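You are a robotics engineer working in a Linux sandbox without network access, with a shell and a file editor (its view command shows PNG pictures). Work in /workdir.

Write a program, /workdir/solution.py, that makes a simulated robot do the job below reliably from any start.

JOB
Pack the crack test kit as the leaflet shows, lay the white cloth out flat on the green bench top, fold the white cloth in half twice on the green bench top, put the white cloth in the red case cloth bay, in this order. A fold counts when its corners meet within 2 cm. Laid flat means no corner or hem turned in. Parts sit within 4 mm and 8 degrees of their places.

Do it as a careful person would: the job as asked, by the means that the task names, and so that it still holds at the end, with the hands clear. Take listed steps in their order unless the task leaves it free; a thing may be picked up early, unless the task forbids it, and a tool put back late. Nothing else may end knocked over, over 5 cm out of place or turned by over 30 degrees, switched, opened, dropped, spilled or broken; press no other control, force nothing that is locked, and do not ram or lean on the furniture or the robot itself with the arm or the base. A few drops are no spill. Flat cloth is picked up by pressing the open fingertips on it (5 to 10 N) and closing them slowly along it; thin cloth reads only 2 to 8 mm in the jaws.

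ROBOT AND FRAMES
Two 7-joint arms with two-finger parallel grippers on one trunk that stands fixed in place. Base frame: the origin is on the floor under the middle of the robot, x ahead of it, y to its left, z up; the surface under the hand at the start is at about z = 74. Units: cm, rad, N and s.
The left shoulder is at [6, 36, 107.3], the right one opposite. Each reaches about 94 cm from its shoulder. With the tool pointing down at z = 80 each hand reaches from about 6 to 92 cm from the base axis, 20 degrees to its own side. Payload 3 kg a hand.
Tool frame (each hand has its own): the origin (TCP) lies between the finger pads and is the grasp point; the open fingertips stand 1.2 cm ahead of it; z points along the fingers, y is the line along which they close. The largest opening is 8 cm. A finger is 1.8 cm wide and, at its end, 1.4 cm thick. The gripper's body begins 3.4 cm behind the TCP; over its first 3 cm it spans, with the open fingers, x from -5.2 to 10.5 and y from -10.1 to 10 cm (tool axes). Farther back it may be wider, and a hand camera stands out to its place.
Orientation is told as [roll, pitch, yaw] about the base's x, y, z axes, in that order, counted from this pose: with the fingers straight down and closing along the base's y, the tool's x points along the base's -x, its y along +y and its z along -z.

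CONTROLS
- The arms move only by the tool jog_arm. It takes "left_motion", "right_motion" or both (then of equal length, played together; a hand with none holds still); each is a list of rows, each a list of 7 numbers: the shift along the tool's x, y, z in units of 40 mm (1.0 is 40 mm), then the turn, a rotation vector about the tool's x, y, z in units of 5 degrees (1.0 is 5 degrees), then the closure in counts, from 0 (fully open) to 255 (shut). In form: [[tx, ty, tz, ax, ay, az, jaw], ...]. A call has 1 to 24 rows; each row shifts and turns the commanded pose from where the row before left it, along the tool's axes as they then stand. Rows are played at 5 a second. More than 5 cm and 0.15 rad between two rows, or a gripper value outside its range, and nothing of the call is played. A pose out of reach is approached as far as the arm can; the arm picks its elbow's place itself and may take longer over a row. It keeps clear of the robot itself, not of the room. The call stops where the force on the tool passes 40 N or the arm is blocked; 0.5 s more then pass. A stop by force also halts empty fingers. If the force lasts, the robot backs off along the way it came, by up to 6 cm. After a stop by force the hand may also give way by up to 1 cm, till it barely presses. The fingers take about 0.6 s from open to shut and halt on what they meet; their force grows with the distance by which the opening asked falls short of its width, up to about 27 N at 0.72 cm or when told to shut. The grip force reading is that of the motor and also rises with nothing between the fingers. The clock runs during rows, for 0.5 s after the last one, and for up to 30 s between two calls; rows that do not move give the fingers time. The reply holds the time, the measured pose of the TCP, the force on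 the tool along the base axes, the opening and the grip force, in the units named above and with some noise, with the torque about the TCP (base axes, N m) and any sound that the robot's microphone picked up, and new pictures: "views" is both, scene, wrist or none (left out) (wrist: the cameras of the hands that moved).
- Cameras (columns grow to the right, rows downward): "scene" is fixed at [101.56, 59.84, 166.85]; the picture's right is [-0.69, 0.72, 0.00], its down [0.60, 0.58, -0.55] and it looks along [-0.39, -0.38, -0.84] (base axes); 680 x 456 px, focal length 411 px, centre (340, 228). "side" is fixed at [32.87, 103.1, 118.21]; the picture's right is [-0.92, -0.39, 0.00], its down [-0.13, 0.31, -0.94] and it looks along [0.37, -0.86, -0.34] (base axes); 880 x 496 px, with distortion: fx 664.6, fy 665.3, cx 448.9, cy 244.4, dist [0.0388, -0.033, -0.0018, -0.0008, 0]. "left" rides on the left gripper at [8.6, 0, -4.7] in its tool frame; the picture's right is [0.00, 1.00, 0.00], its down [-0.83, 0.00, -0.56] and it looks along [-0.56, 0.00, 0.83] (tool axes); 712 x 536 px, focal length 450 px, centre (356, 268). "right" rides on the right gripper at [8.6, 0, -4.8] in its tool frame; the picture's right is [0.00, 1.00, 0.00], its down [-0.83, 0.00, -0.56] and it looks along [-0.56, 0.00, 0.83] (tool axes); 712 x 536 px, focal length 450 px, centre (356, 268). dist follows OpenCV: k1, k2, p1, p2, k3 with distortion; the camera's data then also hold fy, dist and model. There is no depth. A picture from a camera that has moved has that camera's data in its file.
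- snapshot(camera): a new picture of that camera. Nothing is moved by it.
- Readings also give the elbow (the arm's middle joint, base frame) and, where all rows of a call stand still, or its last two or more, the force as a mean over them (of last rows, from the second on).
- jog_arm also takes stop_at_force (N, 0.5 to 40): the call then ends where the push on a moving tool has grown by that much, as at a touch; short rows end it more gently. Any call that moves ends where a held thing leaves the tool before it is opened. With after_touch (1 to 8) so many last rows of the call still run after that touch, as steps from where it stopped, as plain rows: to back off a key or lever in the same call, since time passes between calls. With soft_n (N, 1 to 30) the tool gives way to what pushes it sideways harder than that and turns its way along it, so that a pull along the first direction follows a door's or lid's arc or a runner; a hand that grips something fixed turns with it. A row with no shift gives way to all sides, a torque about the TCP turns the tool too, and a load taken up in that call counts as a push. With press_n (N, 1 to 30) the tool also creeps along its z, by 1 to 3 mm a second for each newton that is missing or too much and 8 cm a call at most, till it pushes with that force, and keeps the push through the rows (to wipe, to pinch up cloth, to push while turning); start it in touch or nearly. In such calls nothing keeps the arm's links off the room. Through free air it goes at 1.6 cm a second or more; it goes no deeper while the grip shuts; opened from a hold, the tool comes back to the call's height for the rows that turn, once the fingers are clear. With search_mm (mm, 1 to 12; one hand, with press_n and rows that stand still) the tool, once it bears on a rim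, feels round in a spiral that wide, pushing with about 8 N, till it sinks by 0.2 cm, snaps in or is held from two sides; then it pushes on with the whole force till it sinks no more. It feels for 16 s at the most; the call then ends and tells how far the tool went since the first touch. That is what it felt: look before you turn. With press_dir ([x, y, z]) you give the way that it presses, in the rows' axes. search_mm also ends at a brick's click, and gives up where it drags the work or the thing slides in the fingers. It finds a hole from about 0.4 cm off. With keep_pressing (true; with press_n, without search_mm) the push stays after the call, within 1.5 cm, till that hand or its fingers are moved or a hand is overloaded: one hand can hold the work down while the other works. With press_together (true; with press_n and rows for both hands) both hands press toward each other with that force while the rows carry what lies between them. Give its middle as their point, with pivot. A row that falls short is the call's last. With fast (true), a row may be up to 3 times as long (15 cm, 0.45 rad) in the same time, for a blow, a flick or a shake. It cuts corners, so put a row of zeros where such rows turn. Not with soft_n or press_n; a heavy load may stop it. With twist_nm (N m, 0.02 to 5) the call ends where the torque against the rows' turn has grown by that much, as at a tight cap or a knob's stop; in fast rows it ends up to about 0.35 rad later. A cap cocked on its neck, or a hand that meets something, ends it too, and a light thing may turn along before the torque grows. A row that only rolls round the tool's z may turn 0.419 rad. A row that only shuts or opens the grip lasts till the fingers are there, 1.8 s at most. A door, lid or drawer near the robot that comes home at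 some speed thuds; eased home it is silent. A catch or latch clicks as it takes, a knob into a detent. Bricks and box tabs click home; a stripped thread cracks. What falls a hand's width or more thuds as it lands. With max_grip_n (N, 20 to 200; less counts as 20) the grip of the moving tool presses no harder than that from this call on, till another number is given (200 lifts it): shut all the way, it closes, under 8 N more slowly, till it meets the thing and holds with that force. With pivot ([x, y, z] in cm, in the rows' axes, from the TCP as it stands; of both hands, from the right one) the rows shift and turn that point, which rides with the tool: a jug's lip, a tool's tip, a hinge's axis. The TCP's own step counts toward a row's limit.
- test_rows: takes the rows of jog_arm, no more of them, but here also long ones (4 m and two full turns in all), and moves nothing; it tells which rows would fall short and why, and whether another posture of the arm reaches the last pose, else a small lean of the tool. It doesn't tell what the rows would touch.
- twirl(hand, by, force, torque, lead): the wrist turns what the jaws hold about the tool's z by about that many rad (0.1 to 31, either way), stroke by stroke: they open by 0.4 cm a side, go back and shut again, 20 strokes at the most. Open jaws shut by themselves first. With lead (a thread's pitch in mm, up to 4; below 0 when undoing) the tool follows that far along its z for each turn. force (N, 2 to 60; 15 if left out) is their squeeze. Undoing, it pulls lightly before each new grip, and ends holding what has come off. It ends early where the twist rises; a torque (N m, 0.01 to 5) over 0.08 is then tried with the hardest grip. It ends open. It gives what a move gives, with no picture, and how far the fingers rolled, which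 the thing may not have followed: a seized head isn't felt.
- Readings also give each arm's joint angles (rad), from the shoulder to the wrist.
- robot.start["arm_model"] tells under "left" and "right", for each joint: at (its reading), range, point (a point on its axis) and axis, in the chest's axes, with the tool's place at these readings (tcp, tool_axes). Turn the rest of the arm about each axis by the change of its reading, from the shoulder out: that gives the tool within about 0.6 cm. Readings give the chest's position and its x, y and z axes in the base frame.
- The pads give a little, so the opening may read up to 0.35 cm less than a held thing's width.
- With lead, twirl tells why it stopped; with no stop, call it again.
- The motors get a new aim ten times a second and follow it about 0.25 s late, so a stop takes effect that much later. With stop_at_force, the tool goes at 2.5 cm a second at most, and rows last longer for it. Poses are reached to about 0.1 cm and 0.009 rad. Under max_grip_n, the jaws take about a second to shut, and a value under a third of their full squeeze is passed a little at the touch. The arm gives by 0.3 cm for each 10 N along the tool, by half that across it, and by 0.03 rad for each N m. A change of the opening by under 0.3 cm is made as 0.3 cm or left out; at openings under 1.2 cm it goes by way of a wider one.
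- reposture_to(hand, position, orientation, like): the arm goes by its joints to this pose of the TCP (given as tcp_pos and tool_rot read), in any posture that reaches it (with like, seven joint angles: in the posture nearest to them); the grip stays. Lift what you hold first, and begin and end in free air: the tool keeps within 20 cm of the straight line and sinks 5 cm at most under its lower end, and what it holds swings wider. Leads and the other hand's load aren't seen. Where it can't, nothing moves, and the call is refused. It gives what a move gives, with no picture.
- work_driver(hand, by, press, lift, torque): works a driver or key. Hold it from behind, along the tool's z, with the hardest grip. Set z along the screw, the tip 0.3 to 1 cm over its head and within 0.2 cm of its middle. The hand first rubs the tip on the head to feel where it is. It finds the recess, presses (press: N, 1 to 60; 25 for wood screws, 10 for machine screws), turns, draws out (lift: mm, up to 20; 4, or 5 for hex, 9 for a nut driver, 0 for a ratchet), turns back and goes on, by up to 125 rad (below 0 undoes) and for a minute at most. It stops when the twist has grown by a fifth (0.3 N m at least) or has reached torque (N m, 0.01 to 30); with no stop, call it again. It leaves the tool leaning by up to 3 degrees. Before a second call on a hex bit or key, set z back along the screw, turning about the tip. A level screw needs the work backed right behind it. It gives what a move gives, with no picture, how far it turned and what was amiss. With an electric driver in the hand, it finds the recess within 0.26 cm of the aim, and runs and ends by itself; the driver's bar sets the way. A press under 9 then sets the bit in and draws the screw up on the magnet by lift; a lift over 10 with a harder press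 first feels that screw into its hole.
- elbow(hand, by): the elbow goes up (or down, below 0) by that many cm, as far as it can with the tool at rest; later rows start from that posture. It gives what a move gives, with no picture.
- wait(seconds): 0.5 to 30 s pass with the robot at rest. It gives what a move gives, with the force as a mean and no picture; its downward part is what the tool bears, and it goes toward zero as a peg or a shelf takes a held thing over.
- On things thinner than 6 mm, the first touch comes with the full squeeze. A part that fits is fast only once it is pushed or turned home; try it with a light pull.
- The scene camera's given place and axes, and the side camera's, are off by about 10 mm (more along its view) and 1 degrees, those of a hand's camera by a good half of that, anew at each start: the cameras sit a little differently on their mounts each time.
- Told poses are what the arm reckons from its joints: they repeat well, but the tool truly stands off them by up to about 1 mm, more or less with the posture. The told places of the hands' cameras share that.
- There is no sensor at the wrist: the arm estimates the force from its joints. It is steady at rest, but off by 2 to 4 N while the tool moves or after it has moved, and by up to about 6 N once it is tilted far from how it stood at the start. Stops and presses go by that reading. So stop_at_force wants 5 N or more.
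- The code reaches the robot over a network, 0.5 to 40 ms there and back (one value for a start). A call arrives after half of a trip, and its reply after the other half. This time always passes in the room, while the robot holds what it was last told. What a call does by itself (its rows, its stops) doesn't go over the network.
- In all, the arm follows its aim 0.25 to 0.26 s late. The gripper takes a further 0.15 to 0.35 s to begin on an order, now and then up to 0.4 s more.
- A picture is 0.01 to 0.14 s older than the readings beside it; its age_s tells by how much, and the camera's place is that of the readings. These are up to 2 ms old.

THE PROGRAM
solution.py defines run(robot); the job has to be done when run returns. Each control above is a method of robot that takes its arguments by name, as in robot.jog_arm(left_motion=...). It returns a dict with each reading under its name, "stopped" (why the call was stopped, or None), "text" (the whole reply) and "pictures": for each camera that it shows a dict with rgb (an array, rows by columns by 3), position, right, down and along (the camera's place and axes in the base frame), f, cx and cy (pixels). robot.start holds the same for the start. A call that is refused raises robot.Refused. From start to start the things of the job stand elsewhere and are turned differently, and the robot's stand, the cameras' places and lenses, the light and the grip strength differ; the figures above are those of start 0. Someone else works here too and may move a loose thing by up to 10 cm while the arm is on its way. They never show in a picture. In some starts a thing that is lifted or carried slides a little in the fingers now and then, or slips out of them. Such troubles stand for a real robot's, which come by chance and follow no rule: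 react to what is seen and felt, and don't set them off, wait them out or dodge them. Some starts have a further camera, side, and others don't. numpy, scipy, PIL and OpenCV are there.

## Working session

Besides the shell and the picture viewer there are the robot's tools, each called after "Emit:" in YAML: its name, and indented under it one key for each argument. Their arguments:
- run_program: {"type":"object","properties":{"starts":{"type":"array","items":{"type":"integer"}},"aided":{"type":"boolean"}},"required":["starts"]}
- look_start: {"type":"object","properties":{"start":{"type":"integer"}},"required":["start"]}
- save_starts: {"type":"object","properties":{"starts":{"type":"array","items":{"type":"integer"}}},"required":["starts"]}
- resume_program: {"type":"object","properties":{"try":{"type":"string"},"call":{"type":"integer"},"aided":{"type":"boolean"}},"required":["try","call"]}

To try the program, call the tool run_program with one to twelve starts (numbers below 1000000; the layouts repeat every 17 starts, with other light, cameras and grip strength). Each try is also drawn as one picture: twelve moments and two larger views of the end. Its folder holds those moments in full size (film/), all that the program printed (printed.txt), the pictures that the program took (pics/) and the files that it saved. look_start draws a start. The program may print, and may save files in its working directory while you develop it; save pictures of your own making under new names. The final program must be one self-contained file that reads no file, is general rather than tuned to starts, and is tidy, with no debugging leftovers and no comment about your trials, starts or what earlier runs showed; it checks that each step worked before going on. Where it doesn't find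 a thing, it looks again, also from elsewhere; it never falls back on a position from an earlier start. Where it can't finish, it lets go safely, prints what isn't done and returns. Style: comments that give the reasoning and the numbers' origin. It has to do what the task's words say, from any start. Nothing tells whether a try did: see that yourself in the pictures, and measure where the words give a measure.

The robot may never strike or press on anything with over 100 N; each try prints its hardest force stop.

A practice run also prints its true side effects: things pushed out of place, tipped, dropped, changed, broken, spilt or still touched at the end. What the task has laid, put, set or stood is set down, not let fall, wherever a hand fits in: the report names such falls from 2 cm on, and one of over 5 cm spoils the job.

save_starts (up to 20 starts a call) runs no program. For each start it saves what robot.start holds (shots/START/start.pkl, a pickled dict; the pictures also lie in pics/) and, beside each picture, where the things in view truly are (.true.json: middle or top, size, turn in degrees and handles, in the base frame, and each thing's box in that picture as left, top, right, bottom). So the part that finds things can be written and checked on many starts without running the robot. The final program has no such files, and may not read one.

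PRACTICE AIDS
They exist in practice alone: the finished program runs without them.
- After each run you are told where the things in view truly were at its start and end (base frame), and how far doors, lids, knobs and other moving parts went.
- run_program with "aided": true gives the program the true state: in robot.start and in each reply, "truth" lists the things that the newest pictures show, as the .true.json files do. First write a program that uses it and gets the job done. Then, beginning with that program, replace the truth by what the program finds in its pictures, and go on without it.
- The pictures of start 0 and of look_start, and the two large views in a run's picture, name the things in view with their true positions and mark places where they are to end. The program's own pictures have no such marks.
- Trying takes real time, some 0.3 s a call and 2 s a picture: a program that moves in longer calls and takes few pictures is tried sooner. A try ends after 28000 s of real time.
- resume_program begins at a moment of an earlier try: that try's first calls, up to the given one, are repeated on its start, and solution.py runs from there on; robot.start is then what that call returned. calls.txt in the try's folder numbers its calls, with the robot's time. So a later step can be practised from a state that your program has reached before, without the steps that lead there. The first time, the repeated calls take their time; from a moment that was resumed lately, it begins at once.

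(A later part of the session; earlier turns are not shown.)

```bash
cd /workdir; cat dev/m7_sheet.py; cat dev/t1.py dev/t_log.py dev/x_util.py
```

```text
# ---------------------------------------------------------------- seeing the cloth

CLOTH_SIDE = 37.0
STRIPE = 0.85
CELL = 0.1


def left_of(v):
    return np.array([-v[1], v[0]])


def bearing_of(v):
    return math.atan2(v[1], v[0])


def line_through(points):
    line = cv2.fitLine(points.astype(np.float32), cv2.DIST_HUBER, 0.1, 0.01, 0.01).ravel().astype(float)
    return line[2:], line[:2]


def crossing(first, second):
    (p, u), (q, v) = first, second
    return p + u * ((q - p) @ left_of(v)) / (u @ left_of(v))


@dataclass(frozen=True)
class Corner:
    """A corner of the cloth's outline, the ways its two legs run, and how unlike a true corner it is."""
    xy: np.ndarray
    legs: tuple
    doubt: float


class Sheet:
    """The cloth from above. The pictures are projected on the level z between the places low and high,
    each spot from the one that sees it most steeply; the cloth is the largest pale patch off the columns."""

    def __init__(self, views, low, high, z, columns=()):
        self.low = np.array(low)
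        xs, ys = (np.arange(a, b, CELL) for a, b in zip(low, high))
        spots = lattice(xs, ys, [z]).reshape(len(xs), len(ys), 3)
        steepest, cover, self.light, self.blue = np.zeros((4, len(xs), len(ys)), np.float32)
        for view in views:
            pixels = np.clip(view.project(spots), -9, 9999).astype(np.float32)
            pale = (1 - view.map("bench")) * (1 - view.map("red")) * (1 - view.map("dark"))
            free, pale, tones = (cv2.remap(layer, pixels, None, cv2.INTER_LINEAR) for layer in (view.map("free"), pale, view.tones))
            steep = (free > 0.99) * unit(view.eye - spots)[..., 2]
            better = steep > steepest
            steepest[better], cover[better] = steep[better], pale[better]
            self.light[better], self.blue[better] = tones[better, 2], tones[better, 1] - tones[better, 0]
        coarse = spots[::5, ::5]
        taken = np.min([np.ones(coarse.shape[:2])] + [column.distance(coarse) for column in columns], axis=0) < 0.4
        cover[np.kron(taken, np.ones((5, 5), bool))[:len(xs), :len(ys)]] = 0
        patches, _ = ndimage.label(ndimage.binary_opening(cv2.GaussianBlur(cover, (0, 0), 1) > 0.5, iterations=2))
        self.mask = ndimage.binary_fill_holes(patches == 1 + np.bincount(patches.ravel(), minlength=2)[1:].argmax())
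        self.area = self.mask.sum() * CELL ** 2
        # Less than half the twice folded cloth is no cloth.
        self.found = self.area > CLOTH_SIDE ** 2 / 8
        self.whole = self.found and not (ndimage.binary_dilation(self.mask, iterations=4) & (steepest == 0)).any()
        if self.found:
            contour = max(cv2.findContours(self.mask.astype(np.uint8), cv2.RETR_EXTERNAL, cv2.CHAIN_APPROX_NONE)[0], key=len)
            ring = ndimage.gaussian_filter1d(self.low + CELL * contour[:, 0, ::-1], 1.5, axis=0, mode="wrap")
            run = np.r_[0, np.cumsum(np.linalg.norm(np.diff(ring, axis=0), axis=1))]
            self.outline = np.transpose([np.interp(np.arange(0, run[-1], CELL), run, ring[:, i]) for i in (0, 1)])
            self.middle = self.low + CELL * np.argwhere(self.mask).mean(0)
            self.depth = CELL * ndimage.distance_transform_edt(self.mask)

    def read(self, layer, xy):
        return ndimage.map_coordinates(layer, np.moveaxis((xy - self.low) / CELL, -1, 0), order=1)

    def profile(self, layer, xy, along, steps):
        """The layer along a line through xy, as a mean over 1.2 cm across it."""
        return self.read(layer, xy + steps[:, None, None] * along + np.linspace(-0.6, 0.6, 7)[:, None] * left_of(along)).mean(1)

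    def edge(self, xy, outward):
        """How far outward from xy the cloth ends; 0 where no edge is seen within 4 cm."""
        steps = np.arange(-4, 4.01, CELL / 2)
        covered = self.profile(self.mask.astype(float), xy, outward, steps) > 0.5
        return steps[covered].max() if covered.any() and not covered[-1] else 0.0

    def stripe(self, xy, along):
        """How far along from xy the middle of the nearest blue stripe lies."""
        steps = np.arange(-4, 4.01, CELL / 2)
        blue = ndimage.gaussian_filter1d(self.profile(self.blue, xy, along, steps), STRIPE / CELL)
        return steps[np.argmax(np.where(np.abs(steps) < 2.5, blue, -9))]

    def inner_spots(self, depth):
        """Spots 1 cm apart that lie at least this far inside the outline."""
        return self.low + np.argwhere(self.depth[::10, ::10] > depth) * 10 * CELL

    def corners(self):
        """The outline's corners, the likeliest first. A true corner is square, its hems are straight and
        the pattern runs along them; where a crease meets a hem, that hem runs slantwise into the corner."""
        ring, reach, corners = self.outline, round(3.5 / CELL), []
        ahead, back = (unit(np.roll(ring, shift, 0) - ring) for shift in (-reach, reach))
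        sharpness = np.where(self.read(self.depth, ring + ahead + back) > 0, dot(ahead, back), -1)
        for index in np.flatnonzero((sharpness > -0.6) & (sharpness == ndimage.maximum_filter1d(sharpness, reach, mode="wrap"))):
            sides = [ring[(index + way * np.arange(6, reach)) % len(ring)] for way in (1, -1)]
            lines = [line_through(side) for side in sides]
            legs = tuple(u * np.sign(u @ (p - ring[index])) for p, u in lines)
            if abs(legs[0] @ legs[1]) < 0.7:
                xy, steps = crossing(*lines), np.arange(0.5, 3.7, 0.2)
                light = self.read(self.light, xy + steps[:, None, None] * legs[0] + steps[:, None] * legs[1])
                slantwise = (light - light.mean(0) - light.mean(1)[:, None] + light.mean()).std()
                crooked = max(np.std((side - p) @ left_of(u)) for side, (p, u) in zip(sides, lines))
                corners.append(Corner(xy, legs, abs(legs[0] @ legs[1]) / 0.3 + slantwise / 0.03 + crooked / 0.1))
        return sorted(corners, key=lambda corner: corner.doubt)

    def quad(self, angle):
        """The four sides' crossings, near left, near right, far right and far left for one who faces about
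        the heading angle, and the heading that is truly square to the cloth."""
        middle, _, degrees = cv2.minAreaRect(self.outline.astype(np.float32))
        angle += wrap(math.radians(degrees) - angle, math.pi / 2)
        local = (self.outline - middle) @ turn_z(angle)[:2, :2]
        local /= np.abs(local).max(0)
        lines = [line_through(self.outline[(local[:, axis] * sign > 0) & (np.abs(local[:, 1 - axis]) < np.minimum(0.8, np.abs(local[:, axis])))])
                 for axis, sign in ((1, 1), (0, -1), (1, -1), (0, 1))]
        corners = np.array([crossing(lines[i], lines[(i + 1) % 4]) for i in range(4)])
        return corners, bearing_of(corners[2] + corners[3] - corners[0] - corners[1])

    def misfit(self, angle, depth, width):
        """By how much its sides are shorter and longer than those of a rectangle, and its corners blunt."""
        corners = self.quad(angle)[0]
        excess = np.linalg.norm(corners - np.roll(corners, -1, 0), axis=1) - [width, depth, width, depth]
        return -excess.min(), excess.max(), np.linalg.norm(self.outline - corners[:, None], axis=2).min(1).max()

trace('calibrate', 'search_part', 'plan_transfer', 'find_in_fingers+', 'take', 'lower_into', 'transfer', 'is_there', 'find_again', 'Case.fitted', 'plan_lift', 'pinch', 'is_flat', 'Sheet.misfit', 'laying_line', 'slide+',
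      'pinch_middle_line', 'pinch_far_end', 'folding_place', 'Sheet.edge', 'Sheet.stripe')
VAR = {}
def note(*a): LOG.note(*a)
def cl(tag):
    t = LOG.T.get('white cloth') or {}; c = np.array(t.get('own_corners', np.zeros((4, 3))))
    d = lambda i, j: np.linalg.norm(c[i, :2] - c[j, :2])
    m = {'flat': t.get('lies_open'), 'strip': '%.1f/%.1f' % (d(0, 3), d(1, 2))}.get(tag, '%.1f' % max(d(i, j) for i in range(4) for j in range(4)))
    LOG.note('CLOTH', tag, m, c.tolist(), t.get('lies_open'), t.get('top_z')); LOG.line += ' %s %s' % (tag, m)
note_cloth = cl
def choose(robot):
    import random
    r = random.Random(int(robot.start['pictures']['left']['rgb'].astype(np.int64).sum()))
    VAR.update({'two stage': r.random() < .4, 'gap1': r.choice([5.0, 6.0]), 'end': r.choice([(2.9, 3.6, 4.4), (2.9, 3.6, 4.4), (2.4, 3.0, 3.6)]), 'off': r.choice([0.5, 2.5]),
                'wall': r.choice([[(4.2, 3.4), (4.2, 3.4)], [(2.6, 2.0), (3.2, 2.6), (4.2, 3.4)]])})
    LOG.note('VAR', VAR); LOG.line = '%d %.0f %.1f %.1f %.1f ' % (VAR['two stage'], VAR['gap1'], VAR['end'][0], VAR['off'], VAR['wall'][0][0])
@logged
def run(robot):
    LOG.cap = 640; choose(robot)
    w = Workplace(robot); w.survey(); LOG.note('mounts', w.cameras['left'].mount, w.cameras['right'].mount)
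    pack(w); LOG.line += 'packed %d' % LOG.t
    for attempt in range(2):
        try:
            s = lay_flat(w); cl('flat')
            s = fold_to_strip(w, s); cl('strip'); s.misfit(0, 18.5, 37)
            s = fold_to_square(w, s); cl('square'); s.misfit(0, 18.5, 18.5)
            s = put_in_bay(w, s); cl('bay'); s.misfit(1.57, 18.5, 18.5)
            break
        except Mishap as m:
            LOG.note('MISHAP', m); LOG.line += ' MISHAP'; drop_over_bench(w)
    for h in HANDS: w.park(h)


import pickle, traceback
class Logged:
    """dev only: logs every call; truth goes to the log and is hidden from the program"""
    def __init__(s, robot):
        s._r = robot; s.start = robot.start; s.Refused = robot.Refused; s.log = []; s.notes = []; s.T = {}; s.t = 0; s.cap = 1e9; s.line = ''; s.add('start', {}, robot.start)
    def add(s, name, k, r):
        e = {a: b for a, b in r.items() if a != 'pictures'}
        e['pictures'] = {c: {a: b for a, b in p.items() if a != 'rgb'} for c, p in (r.get('pictures') or {}).items()}
        s.log.append((name, k, e)); s.t = r.get('t', s.t)
        for t in r.get('truth') or []: s.T[t['name']] = t
        if r.get('stopped'): s.note('STOP', r['stopped'][:200])
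    def note(s, *a):
        with np.printoptions(precision=2, suppress=True, linewidth=200):
            s.notes.append('[%d %.0fs] ' % (len(s.log) - 1, s.t) + ' '.join('%.2f' % v if isinstance(v, float) else str(v) for v in a))
    def __getattr__(s, name):
        def f(**k):
            if s.t > s.cap: raise RuntimeError('cap')
            r = getattr(s._r, name)(**k); s.add(name, k, r); return r
        return f
    def save(s):
        pickle.dump(s.log, open('log.pkl', 'wb')); open('notes.txt', 'w').write('\n'.join(s.notes) + '\n')

LOG = None
def short(v):
    if isinstance(v, Part): return '%s%s%s' % (v.kind.name, np.round(v.foot, 2).tolist(), ('y%.2f' % v.yaw if v.kind.half_length else '') + ('' if v.axes[2, 2] > .999 else ' up%s' % np.round(v.axes[:, 2], 2).tolist()))
    if isinstance(v, Pose): return 'P%s y%.2f t%.2f r%.2f g%.1f' % (np.round(v.p, 1).tolist(), v.yaw, v.tilt, v.roll, v.gap)
    if isinstance(v, Case): return 'case%s %.3f' % (np.round(v.middle, 2).tolist(), v.yaw)
    if isinstance(v, Kind): return v.name
    if isinstance(v, (float, np.floating)): return '%.2f' % v
    if isinstance(v, np.ndarray): return str(np.round(v, 2).tolist()) if v.size <= 12 else 'arr'
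    if isinstance(v, (tuple, list)): return '(' + ' '.join(short(a) for a in v[:6]) + ')'
    if isinstance(v, dict): return '{' + ' '.join('%s:%s' % (a, short(b)) for a, b in v.items()) + '}'
    if isinstance(v, (str, bool, int, np.bool_, np.integer)) or v is None: return str(v)
    return getattr(v, 'brief', '-')

def traced(f, name, args=False):
    def g(*a, **k):
        r = f(*a, **k); LOG.note(name, short([x for x in a if short(x) != '-']) if args else '', '->', short(r)); return r
    return g

def trace(*names):
    for n in names:
        args = n.endswith('+'); n = n.rstrip('+')
        if '.' in n:
            c, m = n.split('.'); setattr(globals()[c], m, traced(getattr(globals()[c], m), n, args))
        else: globals()[n] = traced(globals()[n], n, args)

def logged(go):
    def run(robot):
        global LOG
        LOG = Logged(robot)
        try: go(LOG)
        except Exception: LOG.note(traceback.format_exc()); LOG.line += ' ' + traceback.format_exc().strip().split('\n')[-1][:90]
        finally: LOG.save(); print(LOG.line)
    return run

np.set_printoptions(precision=1, suppress=True, linewidth=200)
def truth(A, cam=None):
    if cam: LOG.snapshot(camera=cam)
    return np.array(LOG.T['white cloth']['own_corners'])
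def say(A, tag, cam=None):
    c = truth(A, cam); t = LOG.T['white cloth']
    print(len(LOG.log) - 1, tag, 'w', A.width('left'), A.width('right'), 'g', round(A.reply['left_grip_force']), round(A.reply['right_grip_force']), ' '.join(x + str(v) for x, v in zip('ABCD', c)), t['lies_open'], t['top_z'], (A.reply['stopped'] or '')[:90]); return c
def bare(robot, cx, cy):
    w = Workplace(robot); w.case = Case(np.array([cx, cy]), 0.0); w.near_edge = cx - 21.3; w.unknown = []
    w.pockets = dict(zip(('white can', 'red can', 'blue can'), Case.CAN_POCKETS), **Case.SMALL_POCKETS)
    w.parts = {k.name: w.home(k) for k in KINDS}
    w.leaflet = [Column(w.case.xy((30, 4)), BENCH_Z + 26.5, (10.0, 22.0))]
    return w
def touch(w, poses, force):
    A = w.arms
    for h in reversed(HANDS):
        if h in poses and np.linalg.norm(A.aim[h].p[:2] - poses[h].p[:2]) > 6: w.travel(h, poses[h].at_height(HOVER_Z))
    A.play({h: [q.at_height(TOUCH_Z + 2.6)] for h, q in poses.items()})
    A.play({h: [q.at_height(TOUCH_Z + 0.6)] for h, q in poses.items()}, step=0.7)
    A.play({h: [A.aim[h]] * 13 for h in poses}, press_n=force)
def shut(w, hands, force, to=0.0):
    A = w.arms
    for _ in range(3):
        g0 = max(A.aim[h].gap for h in hands); gaps = list(np.arange(g0 - 0.5, max(to, 1.2) + 0.2, -1.0)) + [to] * (2 if to == 0 else 1)
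        s = A.play({h: [A.aim[h].but(gap=min(g, A.aim[h].gap)) for g in gaps] for h in hands}, press_n=force)
        if not s or '40 N' in s: return s
        for h in hands: A.aim[h] = A.aim[h].but(gap=A.width(h))
def unpinch(w, poses):
    A = w.arms
    A.play({h: [q.at_height(TOUCH_Z + .2).but(gap=0.0)] for h, q in poses.items()}, step=0.7)
    A.play({h: [A.aim[h].but(gap=s * q.gap) for s in (0, 0, 0, 0, 0, 0.5, 1)] for h, q in poses.items()}, press_n=7)
    A.play({h: [A.aim[h].at_height(79)] for h in poses})
def drag(w, hand, pose, shift, turn):
    A = w.arms; w.park(OTHER[hand]); touch(w, {hand: pose}, 6); s = A.aim[hand]
    A.move(hand, s.but(p=s.p + at(shift, 0), yaw=s.yaw + turn), step=1.0, turn=0.1, press_n=6); withdraw(w, [hand])
def align_strip(w, to):
    """A,B on top; A,D near. Turns the strip along x, crease on the left"""
    A = w.arms; c = truth(A, 'right')[:, :2]; u = unit(c[1] + c[2] - c[0] - c[3]); mid = c.mean(0) + 9.25 * left_of(u); a = bearing_of(u)
    drag(w, 'right', Pose(at(mid, TOUCH_Z), a + math.pi / 2), to - mid, -a)
    w.look_at('right', to, 44, 0.0); return say(A, 'aligned', 'right')
def end_poses(c, far, d, gap, lean=0.0, z=TOUCH_Z, ins=(1.7, 1.7)):
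    c = c[:, :2]; u = unit(c[1] + c[2] - c[0] - c[3]); v = left_of(u); way = 1 if far else -1
    pair = c[[1, 2]] if far else c[[0, 3]]
    end = pair.mean(0); mid = end + (18.5 - ins[0] + ins[1]) / 2 * v - way * d * u
    return {h: q.but(gap=gap) for h, q in facing(mid, z, 18.5 - sum(ins), bearing_of(u), -way * lean).items()}, mid, bearing_of(u)
```

```bash
cd /workdir; cat dev/m5_place.py dev/m6_pack.py
```

```text
# ---------------------------------------------------------------- the workplace

PARKED = {"left": Pose(np.array([36.0, 52.0, 110.0])), "right": Pose(np.array([36.0, -52.0, 110.0]))}
# The joints there with the elbow up; the arms are mirror images, so one list does for both.
PARKED_JOINTS = [-0.49, -0.85, 0.0, 2.6, 0.0, 1.4, -0.49]
# Where the hand camera looks, from the case's middle, and with which heading.
CASE_VIEWS = [((4, -2), 1.2), ((4, -2), -0.2), ((4, -4), -1.6), ((10, -6), -3.0)]
PART_VIEWS = [((15, -32), -3.3), ((-8, -32), -3.1), ((0, -32), -1.5)]
FURTHER_VIEWS = [[((0, -5), -1.0), ((12, -22), -0.3), ((-5, -48), -1.0)], [((18, -45), -0.6), ((-5, 20), 0.0), ((-8, -25), 0.3)]]
FOUND = 0.5
# Until the parts are found, anything as tall as a can may stand anywhere.
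ANYWHERE = [Column(np.array([65.0, 0.0]), BENCH_Z + 15.5, (45.0, 80.0))]


class Workplace:
    """The robot, and what it has seen of the bench."""

    def __init__(self, robot):
        self.robot, self.arms = robot, Arms(robot)
        self.cameras = {hand: Camera() for hand in HANDS}
        self.case, self.near_edge, self.pockets = None, None, {}
        self.parts, self.overview = {}, []
        self.leaflet = []
        self.unknown = ANYWHERE

    def obstacles(self, without=None):
        parts = [part.column for name, part in self.parts.items() if name != without]
        return parts + self.leaflet + self.unknown + (self.case.columns if self.case else [])

    def travel(self, hand, goal, load=None, without=None, margin=3.0):
        """Takes a hand to a pose through free air. Returns why it stopped, or None."""
        return self.arms.move(hand, *route(hand, self.arms.aim[hand], goal, self.obstacles(without), load, margin), turn=0.145)

    def park(self, hand):
        if np.linalg.norm(self.arms.aim[hand].p - PARKED[hand].p) > 3:
            self.travel(hand, PARKED[hand])
        if self.arms.twist(hand) > 0.4:
            self.arms.reposture(hand, PARKED[hand], PARKED_JOINTS)

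    def go(self, hand, goal):
        """The same for an empty hand that works alone; the other one makes way first."""
        self.park(OTHER[hand])
        if self.arms.twist(hand) > 1.25:
            self.park(hand)
        return self.travel(hand, goal)

    def look(self, hand):
        picture = self.robot.snapshot(camera=hand)["pictures"][hand]
        return View(picture, self.cameras[hand], self.arms.measured(hand).but(gap=self.arms.width(hand)))

    def look_at(self, hand, xy, distance, yaw):
        poses = [looking(hand, xy, distance + farther, yaw) for farther in (0, 4, 8, 12)]
        self.go(hand, poses[np.argmax(np.minimum(Postures(hand, poses).clearance(self.obstacles()), 3.0))])
        return self.look(hand)

    def find_case(self):
        """Finds the case, and calibrates the left camera on it. Returns the views."""
        for xy in [(50, 26), (62, 26), (50, 10), (50, 42), (55, -5)]:
            views = [self.look_at("left", xy, 48, 0.0)]
            case, support = search_case(views)
            if support > 0.35:
                views += [self.look_at("left", case.xy(offset), 39, yaw) for offset, yaw in CASE_VIEWS]
                case, support = calibrate(views, case, (1.0, 1.0, 0.05), self.parts.values())
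                if support > 0.6:
                    self.case = case
                    return views
        raise Unfinished("the case is not to be seen")

    def follow_case(self):
        """Finds the case again, as it may have been moved; what is packed has gone along. Returns the views."""
        views = [self.look_at("left", self.case.xy((2, -2)), 44, yaw) for yaw in (0.0, -1.0)]
        case, support = self.case.fitted(views, self.parts.values())
        if support < 0.6:
            case, support = search_case(views)
        if support < 0.4:
            raise Unfinished("the case is not to be seen")
        self.case = case
        self.parts = {name: self.home(part.kind) if part.sunk else part for name, part in self.parts.items()}
        return views

    def calibrate_right_camera(self):
        for distance in (44, 50):
            views = [self.look_at("right", self.case.xy((3, -5)), distance, yaw) for yaw in (0.4, 1.4)]
            if calibrate(views, self.case, (0, 0, 0), self.parts.values())[1] > 0.6:
                return

    def survey(self):
        """Finds everything but the cloth."""
        views = self.find_case()
        self.read_tags(views)
        self.leaflet = search_leaflet(views, self.case)[0]
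        self.calibrate_right_camera()
        self.find_parts(KINDS)
        self.leaflet, score = search_leaflet(views + self.overview, self.case)
        if score < FOUND:
            self.leaflet = [Column(self.case.xy((32, 4)), BENCH_Z + 26.5, (12.0, 30.0))]
        self.near_edge, score = search_near_edge(views + self.overview, self.case)
        if score < FOUND:
            raise Unfinished("the bench's near edge is not to be seen")

    def read_tags(self, views):
        """Each can belongs in the pocket that is tagged with its colour."""
        spots = np.array([at(self.case.xy(tag), Case.CAN_FOAM) for tag in Case.TAGS])[:, None] + lattice([0], [-1, 0, 1], [0])
        colours = ("blue", "red", "white")
        shares = agreement(views, lambda eye: [(colour, spots) for colour in colours])
        self.pockets = {colour + " can": Case.CAN_POCKETS[share.argmax()] for colour, share in zip(colours, shares)}
        if len(set(self.pockets.values())) < 3:
            raise Unfinished("the pockets' tags cannot be told apart")
        self.pockets.update(Case.SMALL_POCKETS)

    def home(self, kind):
        """The part as it is to sit in its pocket."""
        pocket = self.pockets[kind.name]
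        rim = Case.CAN_FOAM if pocket in Case.CAN_POCKETS else Case.LOW_FOAM
        return Part(kind, at(self.case.xy(pocket), Case.FLOOR), turn_z(self.case.yaw), rim - Case.FLOOR)

    def others(self, kind):
        return [part for name, part in self.parts.items() if name != kind.name]

    def resting_places(self):
        """Points, 0.4 cm apart, of the bench and of the case's floor and foam."""
        xy = self.case.middle + lattice(np.arange(-22, 41, 0.4), np.arange(-70, 36, 0.4))
        places = np.c_[xy, np.full(len(xy), BENCH_Z)]
        places[self.case.footprint.distance(places) < 0, 2] = Case.FLOOR
        for foam in self.case.columns[-2:]:
            places[foam.distance(places) < 0, 2] = foam.top
        return places

    def find_parts(self, kinds):
        """Finds these parts, on the bench at first, then in the case too and from further places."""
        for kind in kinds:
            self.parts.pop(kind.name, None)
        self.overview, self.unknown, places = [], ANYWHERE, self.resting_places()
        for round_, spots in enumerate([PART_VIEWS] + FURTHER_VIEWS):
            self.overview += [self.look_at("left", self.case.xy(offset), 48, yaw) for offset, yaw in spots]
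            for kind in kinds:
                if kind.name not in self.parts:
                    self._find_part(kind, places if round_ else places[places[:, 2] == BENCH_Z], round_ > 0)
            if len(self.parts) == len(KINDS):
                self.unknown = []
                return
        raise Unfinished("not to be seen: " + ", ".join(kind.name for kind in kinds if kind.name not in self.parts))

    def _find_part(self, kind, places, thorough):
        best = None, 0.0
        for attitude in attitudes(kind):
            if best[1] < 0.8:
                best = max(best, search_part(kind, self.overview, places, attitude, self.others(kind)), key=lambda found: found[1])
        if best[1] > (FOUND if thorough else 0.65):
            self.parts[kind.name] = best[0]


# ---------------------------------------------------------------- packing

# How much wider than a part the fingers open to come down over it.
ROOM = 1.6


def rated(w, hand, kind, poses):
    """Those of the poses on a part that the arm can take up and rise from, each with its cost."""
    postures = Postures(hand, poses)
    clearance = postures.clearance([other.column for other in w.others(kind)] + w.leaflet)
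    usable = (postures.spare > 0) & (Postures(hand, [q.moved(UP * 12) for q in poses]).spare > 0)
    usable &= (postures.clearance(w.case.columns) > 0.1) & (clearance > 0.3)
    return [(3 * max(0, 2 - room) ** 2 + 0.3 * abs(q.yaw - bearing_of(q.p - SHOULDER[hand])), q)
            for q, room, ok in zip(poses, clearance, usable) if ok]


def grasps(w, hand, part, tilt, gap):
    """The usable hand poses on a part, with their cost. tilt is the fingers' tilt when the part stands."""
    kind = part.kind
    # The gripper's body begins 3.4 cm behind the TCP; the part's upper rim stays 0.3 cm short of it.
    depth = min(kind.depth - 0.5 * abs(math.sin(tilt)), (3.1 - max(kind.width / 2, min(kind.half_length, 2.4)) * abs(math.sin(tilt))) / math.cos(tilt))
    p = part.foot + part.axes[:, 2] * (kind.height - depth)
    if not part.upright:
        # A lying part is taken with the hand leaning over its top, so that a forward swing stands it up.
        yaws = math.atan2(part.axes[1, 2], part.axes[0, 2]) + 2 * math.pi * np.arange(-1, 2)
        tilt, p = max(tilt - math.pi / 2, -0.8), p + UP * max(1.75 - kind.width / 2, 0)
    elif kind.half_length:
        yaws = part.yaw + math.pi * np.arange(-2, 3)
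    else:
        yaws = np.arange(-4.1, 4.1, 0.2)
    # In a pocket the fingertips stay above the foam.
    p[2] = max(p[2], part.foot[2] + part.sunk + 0.35 + FINGERTIP * math.cos(tilt) + 0.9 * abs(math.sin(tilt)))
    return rated(w, hand, kind, [Pose(p, yaw, tilt, gap=gap) for yaw in yaws])


def plan_transfer(w, hand, part, goal):
    """The cheapest (cost, pose to take the part, pose to put it at the goal), or None.
    Tilt costs, since it lowers the wrist and the camera toward the other parts."""
    best = None
    # A squat part rights itself from a small lean, so it needs less than the whole quarter turn.
    stand_up = np.arange(0.55 if part.kind.height < 5 else 0.8, 1.3, 0.1)
    for tilt in sorted(np.arange(-3, 7) * 0.15, key=abs) if part.upright else stand_up:
        if best and 2 * abs(tilt) > best[0]:
            break
        takes, puts = grasps(w, hand, part, tilt, part.kind.width + ROOM), grasps(w, hand, goal, tilt, part.kind.width + 0.8)
        options = [(a + b + 0.3 * abs(take.yaw - put.yaw) + 2 * abs(tilt) + 0.3 * (tilt < 0), take, put) for a, take in takes for b, put in puts]
        best = min(options + ([best] if best else []), key=lambda option: option[0], default=None)
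    return best


def free_spot(w, kind):
    """The part standing on bare bench beside the case, well away from the others."""
    spots = np.array([at(w.case.xy(xy), BENCH_Z) for xy in lattice(np.arange(-12, 13, 2.0), np.arange(-42, -23, 2.0))])
    around = np.vstack([circle(radius, 0, np.arange(12) * math.pi / 6)[0] for radius in (2, 4.5)])
    bare = agreement(w.overview, lambda eye: [("bench", spots[:, None] + around)])[0]
    room = np.min([column.distance(spots) for column in w.obstacles(kind.name)], axis=0)
    merit = np.minimum(room, 12) + 30 * bare - 0.15 * np.linalg.norm(spots[:, :2] - w.case.xy((-2, -30)), axis=1)
    return Part(kind, spots[merit.argmax()], np.eye(3))


def carried_along(part, before, after):
    """The part after the frame (origin, axes) that holds it has moved."""
    turn = after[1] @ before[1].T
    return replace(part, foot=after[0] + turn @ (part.foot - before[0]), axes=turn @ part.axes, sunk=0.0)


def find_in_fingers(view, expected, gain, may_swing):
    """The held part in the picture, and its support. It may have slid down, or, taken lying, swung
    between the pads; that is believed only where the support is better by the given gain."""
    hand, fit = view.hand_pose, lambda part: part.fitted([view], (0.15, 0.15, 0.3, 0.01, 0.01, 0.03), reaches=(0.4, 0.2, 0.1))
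    unmoved, support = fit(expected)
    if support < 0.85:
        guesses = [replace(expected, foot=expected.foot - UP * slide) for slide in (0.8, 1.5, 2.2, 2.9) if slide < expected.kind.depth + 1]
        guesses += [carried_along(expected, (hand.p, np.eye(3)), (hand.p, Rotation.from_rotvec(swing * hand.axes[:, 1]).as_matrix()))
                    for swing in (-0.45, -0.3, -0.15, 0.15, 0.3, 0.45) if may_swing]
        moved, its_support = max(map(fit, guesses), key=lambda found: found[1])
        if its_support > max(support + gain, FOUND) and (may_swing or np.linalg.norm((moved.foot - expected.foot)[:2]) < 0.6):
            return moved, its_support
    return unmoved, support


def let_go(w, hand, gap):
    """Opens the fingers and draws them straight up."""
    w.arms.set_gap(hand, min(gap, 8.0))
    w.arms.move(hand, w.arms.aim[hand].moved(UP * 6), step=2)


def take(w, hand, part, grasp):
    """Takes the part, looking at it twice on the way down. Returns it as held and that view, or None."""
    arms, kind, width = w.arms, part.kind, grasp.gap - ROOM
    hover = grasp.moved(UP * 6).but(gap=8.0)
    if w.go(hand, hover):
        return None
    seen, support = part.fitted([w.look(hand)], screens=w.others(kind), reaches=(1.0, 0.5, 0.25, 0.1))
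    if support < FOUND or np.linalg.norm(seen.foot - part.foot) > 1.3:
        return None
    w.parts[kind.name] = seen
    if kind.half_length or not part.upright:
        turn = seen.axes @ part.axes.T
        grasp = grasp.but(p=seen.foot + turn @ (grasp.p - part.foot), yaw=grasp.yaw + bearing_of(turn[:, 0]))
    else:
        grasp = grasp.moved(seen.foot - part.foot)
    if arms.move(hand, grasp.moved(UP * 4.5), grasp, step=1.5, stop_at_force=8):
        arms.move(hand, hover)
        return None
    again, support = seen.fitted([w.look(hand)], (0.3, 0.3, 0, 0, 0, 0), w.others(kind), (0.4, 0.2, 0.1))
    if support < 0.3 or np.linalg.norm(again.foot - seen.foot) > 0.6:
        arms.move(hand, hover)
        return None
    arms.set_gap(hand, 0.0)
    down = arms.measured(hand)
    if abs(arms.width(hand) - width) < 0.5 and not arms.move(hand, grasp.but(gap=0.0).moved(UP * (3 + part.sunk)), step=1):
        view = w.look(hand)
        expected = carried_along(seen, (down.p, down.axes), (view.hand_pose.p, view.hand_pose.axes))
        held, support = find_in_fingers(view, expected, 0.1, not part.upright)
        if support > 0.3 and (not part.upright or np.linalg.norm(held.foot - expected.foot) < 0.7):
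            return held, view
    # It is not held as it should be: it goes back down before the fingers open.
    if arms.width(hand) > 1:
        arms.move(hand, grasp.but(gap=0.0), step=0.25, stop_at_force=6)
    let_go(w, hand, width + 2.5)
    return None


def pose_for(held, hand_pose, foot, pose):
    """The pose, turned as given, that brings the held part's foot there."""
    return pose.but(p=foot - pose.axes @ hand_pose.axes.T @ (held.foot - hand_pose.p), gap=0.0)


# A pocket leaves a part 0.1 to 0.15 cm of play. Where it meets the rim, it is tried in rings around the aim.
TRIAL_OFFSETS = [np.zeros(3)] + [at(radius * heading(math.pi + 2 * math.pi * step / count), 0)
                                 for radius, count in ((0.22, 6), (0.45, 9)) for step in sorted(range(count), key=lambda i: min(i, count - i))]


def lower_into(w, hand, held, hand_pose, goal, put):
    """Lowers the held part from above the goal. Returns whether it went in."""
    arms = w.arms
    seated = pose_for(held, hand_pose, goal.foot, put).p[2]
    # Down to the floor, or as far as the fingertips may go.
    lowest, over = max(seated - 0.3, put.p[2] - 0.1 if goal.sunk else 0.0), seated + goal.sunk + 0.5
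    for offset in TRIAL_OFFSETS:
        arms.move(hand, pose_for(held, hand_pose, goal.foot + offset, put).at_height(over), step=1.2, stop_at_force=6)
        # The joints stick by about 0.1 cm, which is all the play there is, so the readings close the loop.
        for _ in range(3):
            now = arms.measured(hand)
            error = at(pose_for(held, hand_pose, goal.foot + offset, now).p - now.p, 0)
            if np.linalg.norm(error) < 0.06:
                break
            arms.move(hand, arms.aim[hand].moved(0.7 * error))
        arms.move(hand, arms.aim[hand].at_height(lowest), step=0.25, stop_at_force=6)
        # A part that has slid a little in the fingers reaches the floor early.
        reached = arms.measured(hand).p[2]
        if not goal.sunk or reached < max(seated + 1.4, lowest + 0.25):
            return True
        over = reached + 0.6
        arms.move(hand, arms.aim[hand].at_height(over))
        if arms.width(hand) < 1:
            break
    return False


def transfer(w, hand, part, goal, grasp, put):
    """Takes the part and sets it at the goal. Returns whether it is seen there afterwards."""
    arms, kind = w.arms, part.kind
    taken = take(w, hand, part, grasp)
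    if not taken:
        return False
    held, view = taken
    for _ in range(4):
        pose = view.hand_pose
        # The hand makes up for how the part leans or is turned in it.
        own = carried_along(held, (pose.p, pose.axes), (pose.p, put.axes))
        lean = math.atan2(own.axes[:2, 2] @ heading(put.yaw), own.axes[2, 2])
        put = put.but(tilt=put.tilt + lean * (abs(lean) > 0.03 and kind.height > 5),
                      yaw=put.yaw + wrap(goal.yaw - own.yaw, math.pi) * bool(kind.half_length))
        # 3 cm over the rim the pocket shows in front of the part, and a slide does no harm.
        over = pose_for(held, pose, goal.foot + UP * (goal.sunk + 3), put)
        corners = np.vstack([rectangle(max(kind.half_length, kind.radius), kind.radius, z, 3)[0] for z in (0, kind.height / 2)])
        load = (held.foot + corners @ held.axes.T - pose.p) @ pose.axes
        stopped = w.travel(hand, over, load, without=kind.name)
        if arms.width(hand) < 1:
            let_go(w, hand, 8.0)
            return False
        if stopped:
            arms.move(hand, arms.aim[hand].moved(UP * 4))
        before, view = view, w.look(hand)
        held = carried_along(held, before.frame(), view.frame())
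        seen, _ = find_in_fingers(view, held, 0.15, not part.upright)
        slipped = np.linalg.norm(seen.foot - held.foot) > 0.9
        if slipped:
            held = seen
        if stopped or slipped:
            continue
        if goal.sunk:
            case, support = w.case.fitted([view], w.others(kind) + [held])
            if support < 0.4:
                break
            if support > 0.7:
                goal = replace(goal, foot=at(case.xy(w.pockets[kind.name]), Case.FLOOR))
        if lower_into(w, hand, held, view.hand_pose, goal, put):
            let_go(w, hand, kind.width + 0.8)
            w.parts[kind.name] = goal
            return is_there(goal, [w.look(hand)], w.others(kind))
    # It does not go in, or the case is not where it was: the part is stood on the bench again.
    spot, put = free_spot(w, kind), put.but(gap=0.0)
    w.travel(hand, pose_for(held, view.hand_pose, spot.foot + UP * 3, put), load, without=kind.name)
    lower_into(w, hand, held, view.hand_pose, spot, put)
    let_go(w, hand, kind.width + ROOM)
    w.parts[kind.name] = spot
    w.follow_case()
    return False


def plan_quarter_turn(w, brush, spot):
    """A fallen brush is too long to be taken by its ends, so it is righted by quarter turns about the pads'
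    axis, the hand swinging from an eighth one way to an eighth the other: it is stood on its end, then laid
    on its bristles. It is held 1.9 cm off its middle, for the camera to clear the bench at the forward tilt.
    Returns the cheapest (cost, hand, pose to take it, pose to put it over the spot, the brush there), or None."""
    kind, (length, _, top) = brush.kind, brush.axes.T
    if abs(length[2]) > 0.7:
        ways, tilt, height = [(-top, UP)], math.pi / 4, kind.height - 1.0
    else:
        ways, tilt, height = [(length, length), (-length, -length)], -math.pi / 4, kind.half_length + 1.9
    on_side, options = abs(brush.axes[2, 1]) > 0.7, []
    middle, width = (brush.foot + top * kind.height / 2, kind.height) if on_side else (brush.foot + top * (kind.height - 1.0), kind.width)
    # At such a tilt the fingertips' corners are 1.5 cm below the TCP.
    middle[2] += max(0.0, 1.75 - (kind.radius if on_side else 1.0)) * (tilt < 0)
    for hand in HANDS:
        takes = [Pose(middle + 1.9 * off, bearing_of(ahead) + turns * 2 * math.pi, tilt, gap=width + ROOM) for ahead, off in ways for turns in (-1, 0, 1)]
        puts = [Pose(at(spot, BENCH_Z + height), yaw, -tilt, gap=width + ROOM) for yaw in np.arange(-3.0, 3.1, 0.3)]
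        for a, take in rated(w, hand, kind, takes):
            options += [(a + b + 0.3 * abs(take.yaw - put.yaw), hand, take, put, carried_along(brush, (take.p, take.axes), (put.p, put.axes)))
                        for b, put in rated(w, hand, kind, puts)]
    feasible = (option for option in sorted(options, key=lambda option: option[0]) if option[-1].upright or plan_quarter_turn(w, option[-1], spot))
    return next(feasible, None)


def turn_brush(w, brush):
    """Gives the fallen brush a quarter turn, or, where no hand can, slides it clear under the fingertips."""
    arms, kind, spot = w.arms, brush.kind, free_spot(w, brush.kind).foot
    plan = plan_quarter_turn(w, brush, spot[:2])
    if plan:
        _, hand, grasp, put, turned = plan
        if take(w, hand, brush, grasp):
            w.travel(hand, put.moved(UP * 3).but(gap=0.0), (brush.balls - grasp.p) @ grasp.axes, without=kind.name, margin=4.0)
            arms.move(hand, put.moved(-UP * 0.3).but(gap=0.0), step=0.25, stop_at_force=6)
            let_go(w, hand, put.gap + 1)
            w.parts[kind.name] = turned
        return
    top = at(brush.column.middle, brush.column.top + FINGERTIP)
    options = [(cost, hand, pose) for hand in HANDS for cost, pose in rated(w, hand, kind, [Pose(top, yaw, gap=0.0) for yaw in np.arange(-3.0, 3.1, 0.2)])]
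    if not options:
        raise Unfinished("no hand can get at the fallen brush")
    _, hand, pose = min(options, key=lambda option: option[0])
    if not w.go(hand, pose.moved(UP * 2)):
        arms.move(hand, pose.moved(-UP), step=0.25, stop_at_force=6)
        arms.move(hand, arms.aim[hand].moved(at(7 * unit((spot - top)[:2]), 0)), step=0.7, press_n=6)
        arms.move(hand, arms.aim[hand].moved(UP * 6))


def find_again(w, kind):
    """After a mishap a part may be near where it was last, in its pocket, or anywhere else."""
    last, home, others = w.parts[kind.name], w.home(kind), w.others(kind)
    for part in [home] if last.sunk else [last, home]:
        views = [w.look_at("left", part.foot[:2], 36, yaw) for yaw in (-0.3, -1.5)]
        if not part.sunk:
            part = part.fitted(views, screens=others, reaches=(1.0, 0.5, 0.25, 0.1))[0]
        if is_there(part, views, others):
            w.parts[kind.name] = part
            return
    w.find_parts([part.kind for part in w.parts.values() if not part.sunk or part.kind == kind])


def pack_part(w, kind):
    for _ in range(12):
        part, goal, hand = w.parts[kind.name], w.home(kind), "left"
        if part.sunk:
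            return
        if kind.half_length and not part.upright:
            turn_brush(w, part)
            find_again(w, kind)
            continue
        plan = plan_transfer(w, hand, part, goal) if part.upright else None
        if not plan or plan[0] > 5:
            # From an awkward place, or lying, it is first stood where the left hand can take it well.
            spot = free_spot(w, kind)
            relays = [(plan_transfer(w, either, part, spot), either) for either in HANDS]
            relays = [(relay[0], relay, either) for relay, either in relays if relay and (not plan or relay[0] < plan[0] - 2)]
            if relays and (not part.upright or np.linalg.norm(spot.foot - part.foot) > 4):
                (_, plan, hand), goal = min(relays, key=lambda relay: relay[0]), spot
        if not plan:
            raise Unfinished(f"no hand can get at the {kind.name}")
        if not transfer(w, hand, part, goal, *plan[1:]):
            find_again(w, kind)
    raise Unfinished(f"the {kind.name} is not in its pocket")


def is_gone(part, view):
    """Whether the picture shows bare bench where the part should be."""
    low, high, *_ = part.kind.sections[0]
    spots = part.foot + np.outer(np.linspace(low + 0.5, high - 0.5, 5), part.axes[:, 2])
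    return view.read(view.project(spots), "bench").mean() > 0.5


def pack(w):
    for _ in range(3):
        for kind in KINDS:
            loose = [part for part in w.parts.values() if not part.sunk]
            if 0 < len(loose) < len(KINDS):
                # Someone may have moved a part meanwhile.
                view = w.look_at("left", np.mean([part.foot[:2] for part in loose], axis=0), 46, -1.3)
                if any(is_gone(part, view) for part in loose):
                    w.find_parts([part.kind for part in loose])
            pack_part(w, kind)
        views = w.follow_case()
        for kind in KINDS:
            if not is_there(w.home(kind), views, w.others(kind)):
                find_again(w, kind)
        if all(part.sunk for part in w.parts.values()):
            return
    raise Unfinished("the parts do not stay in their pockets")
```

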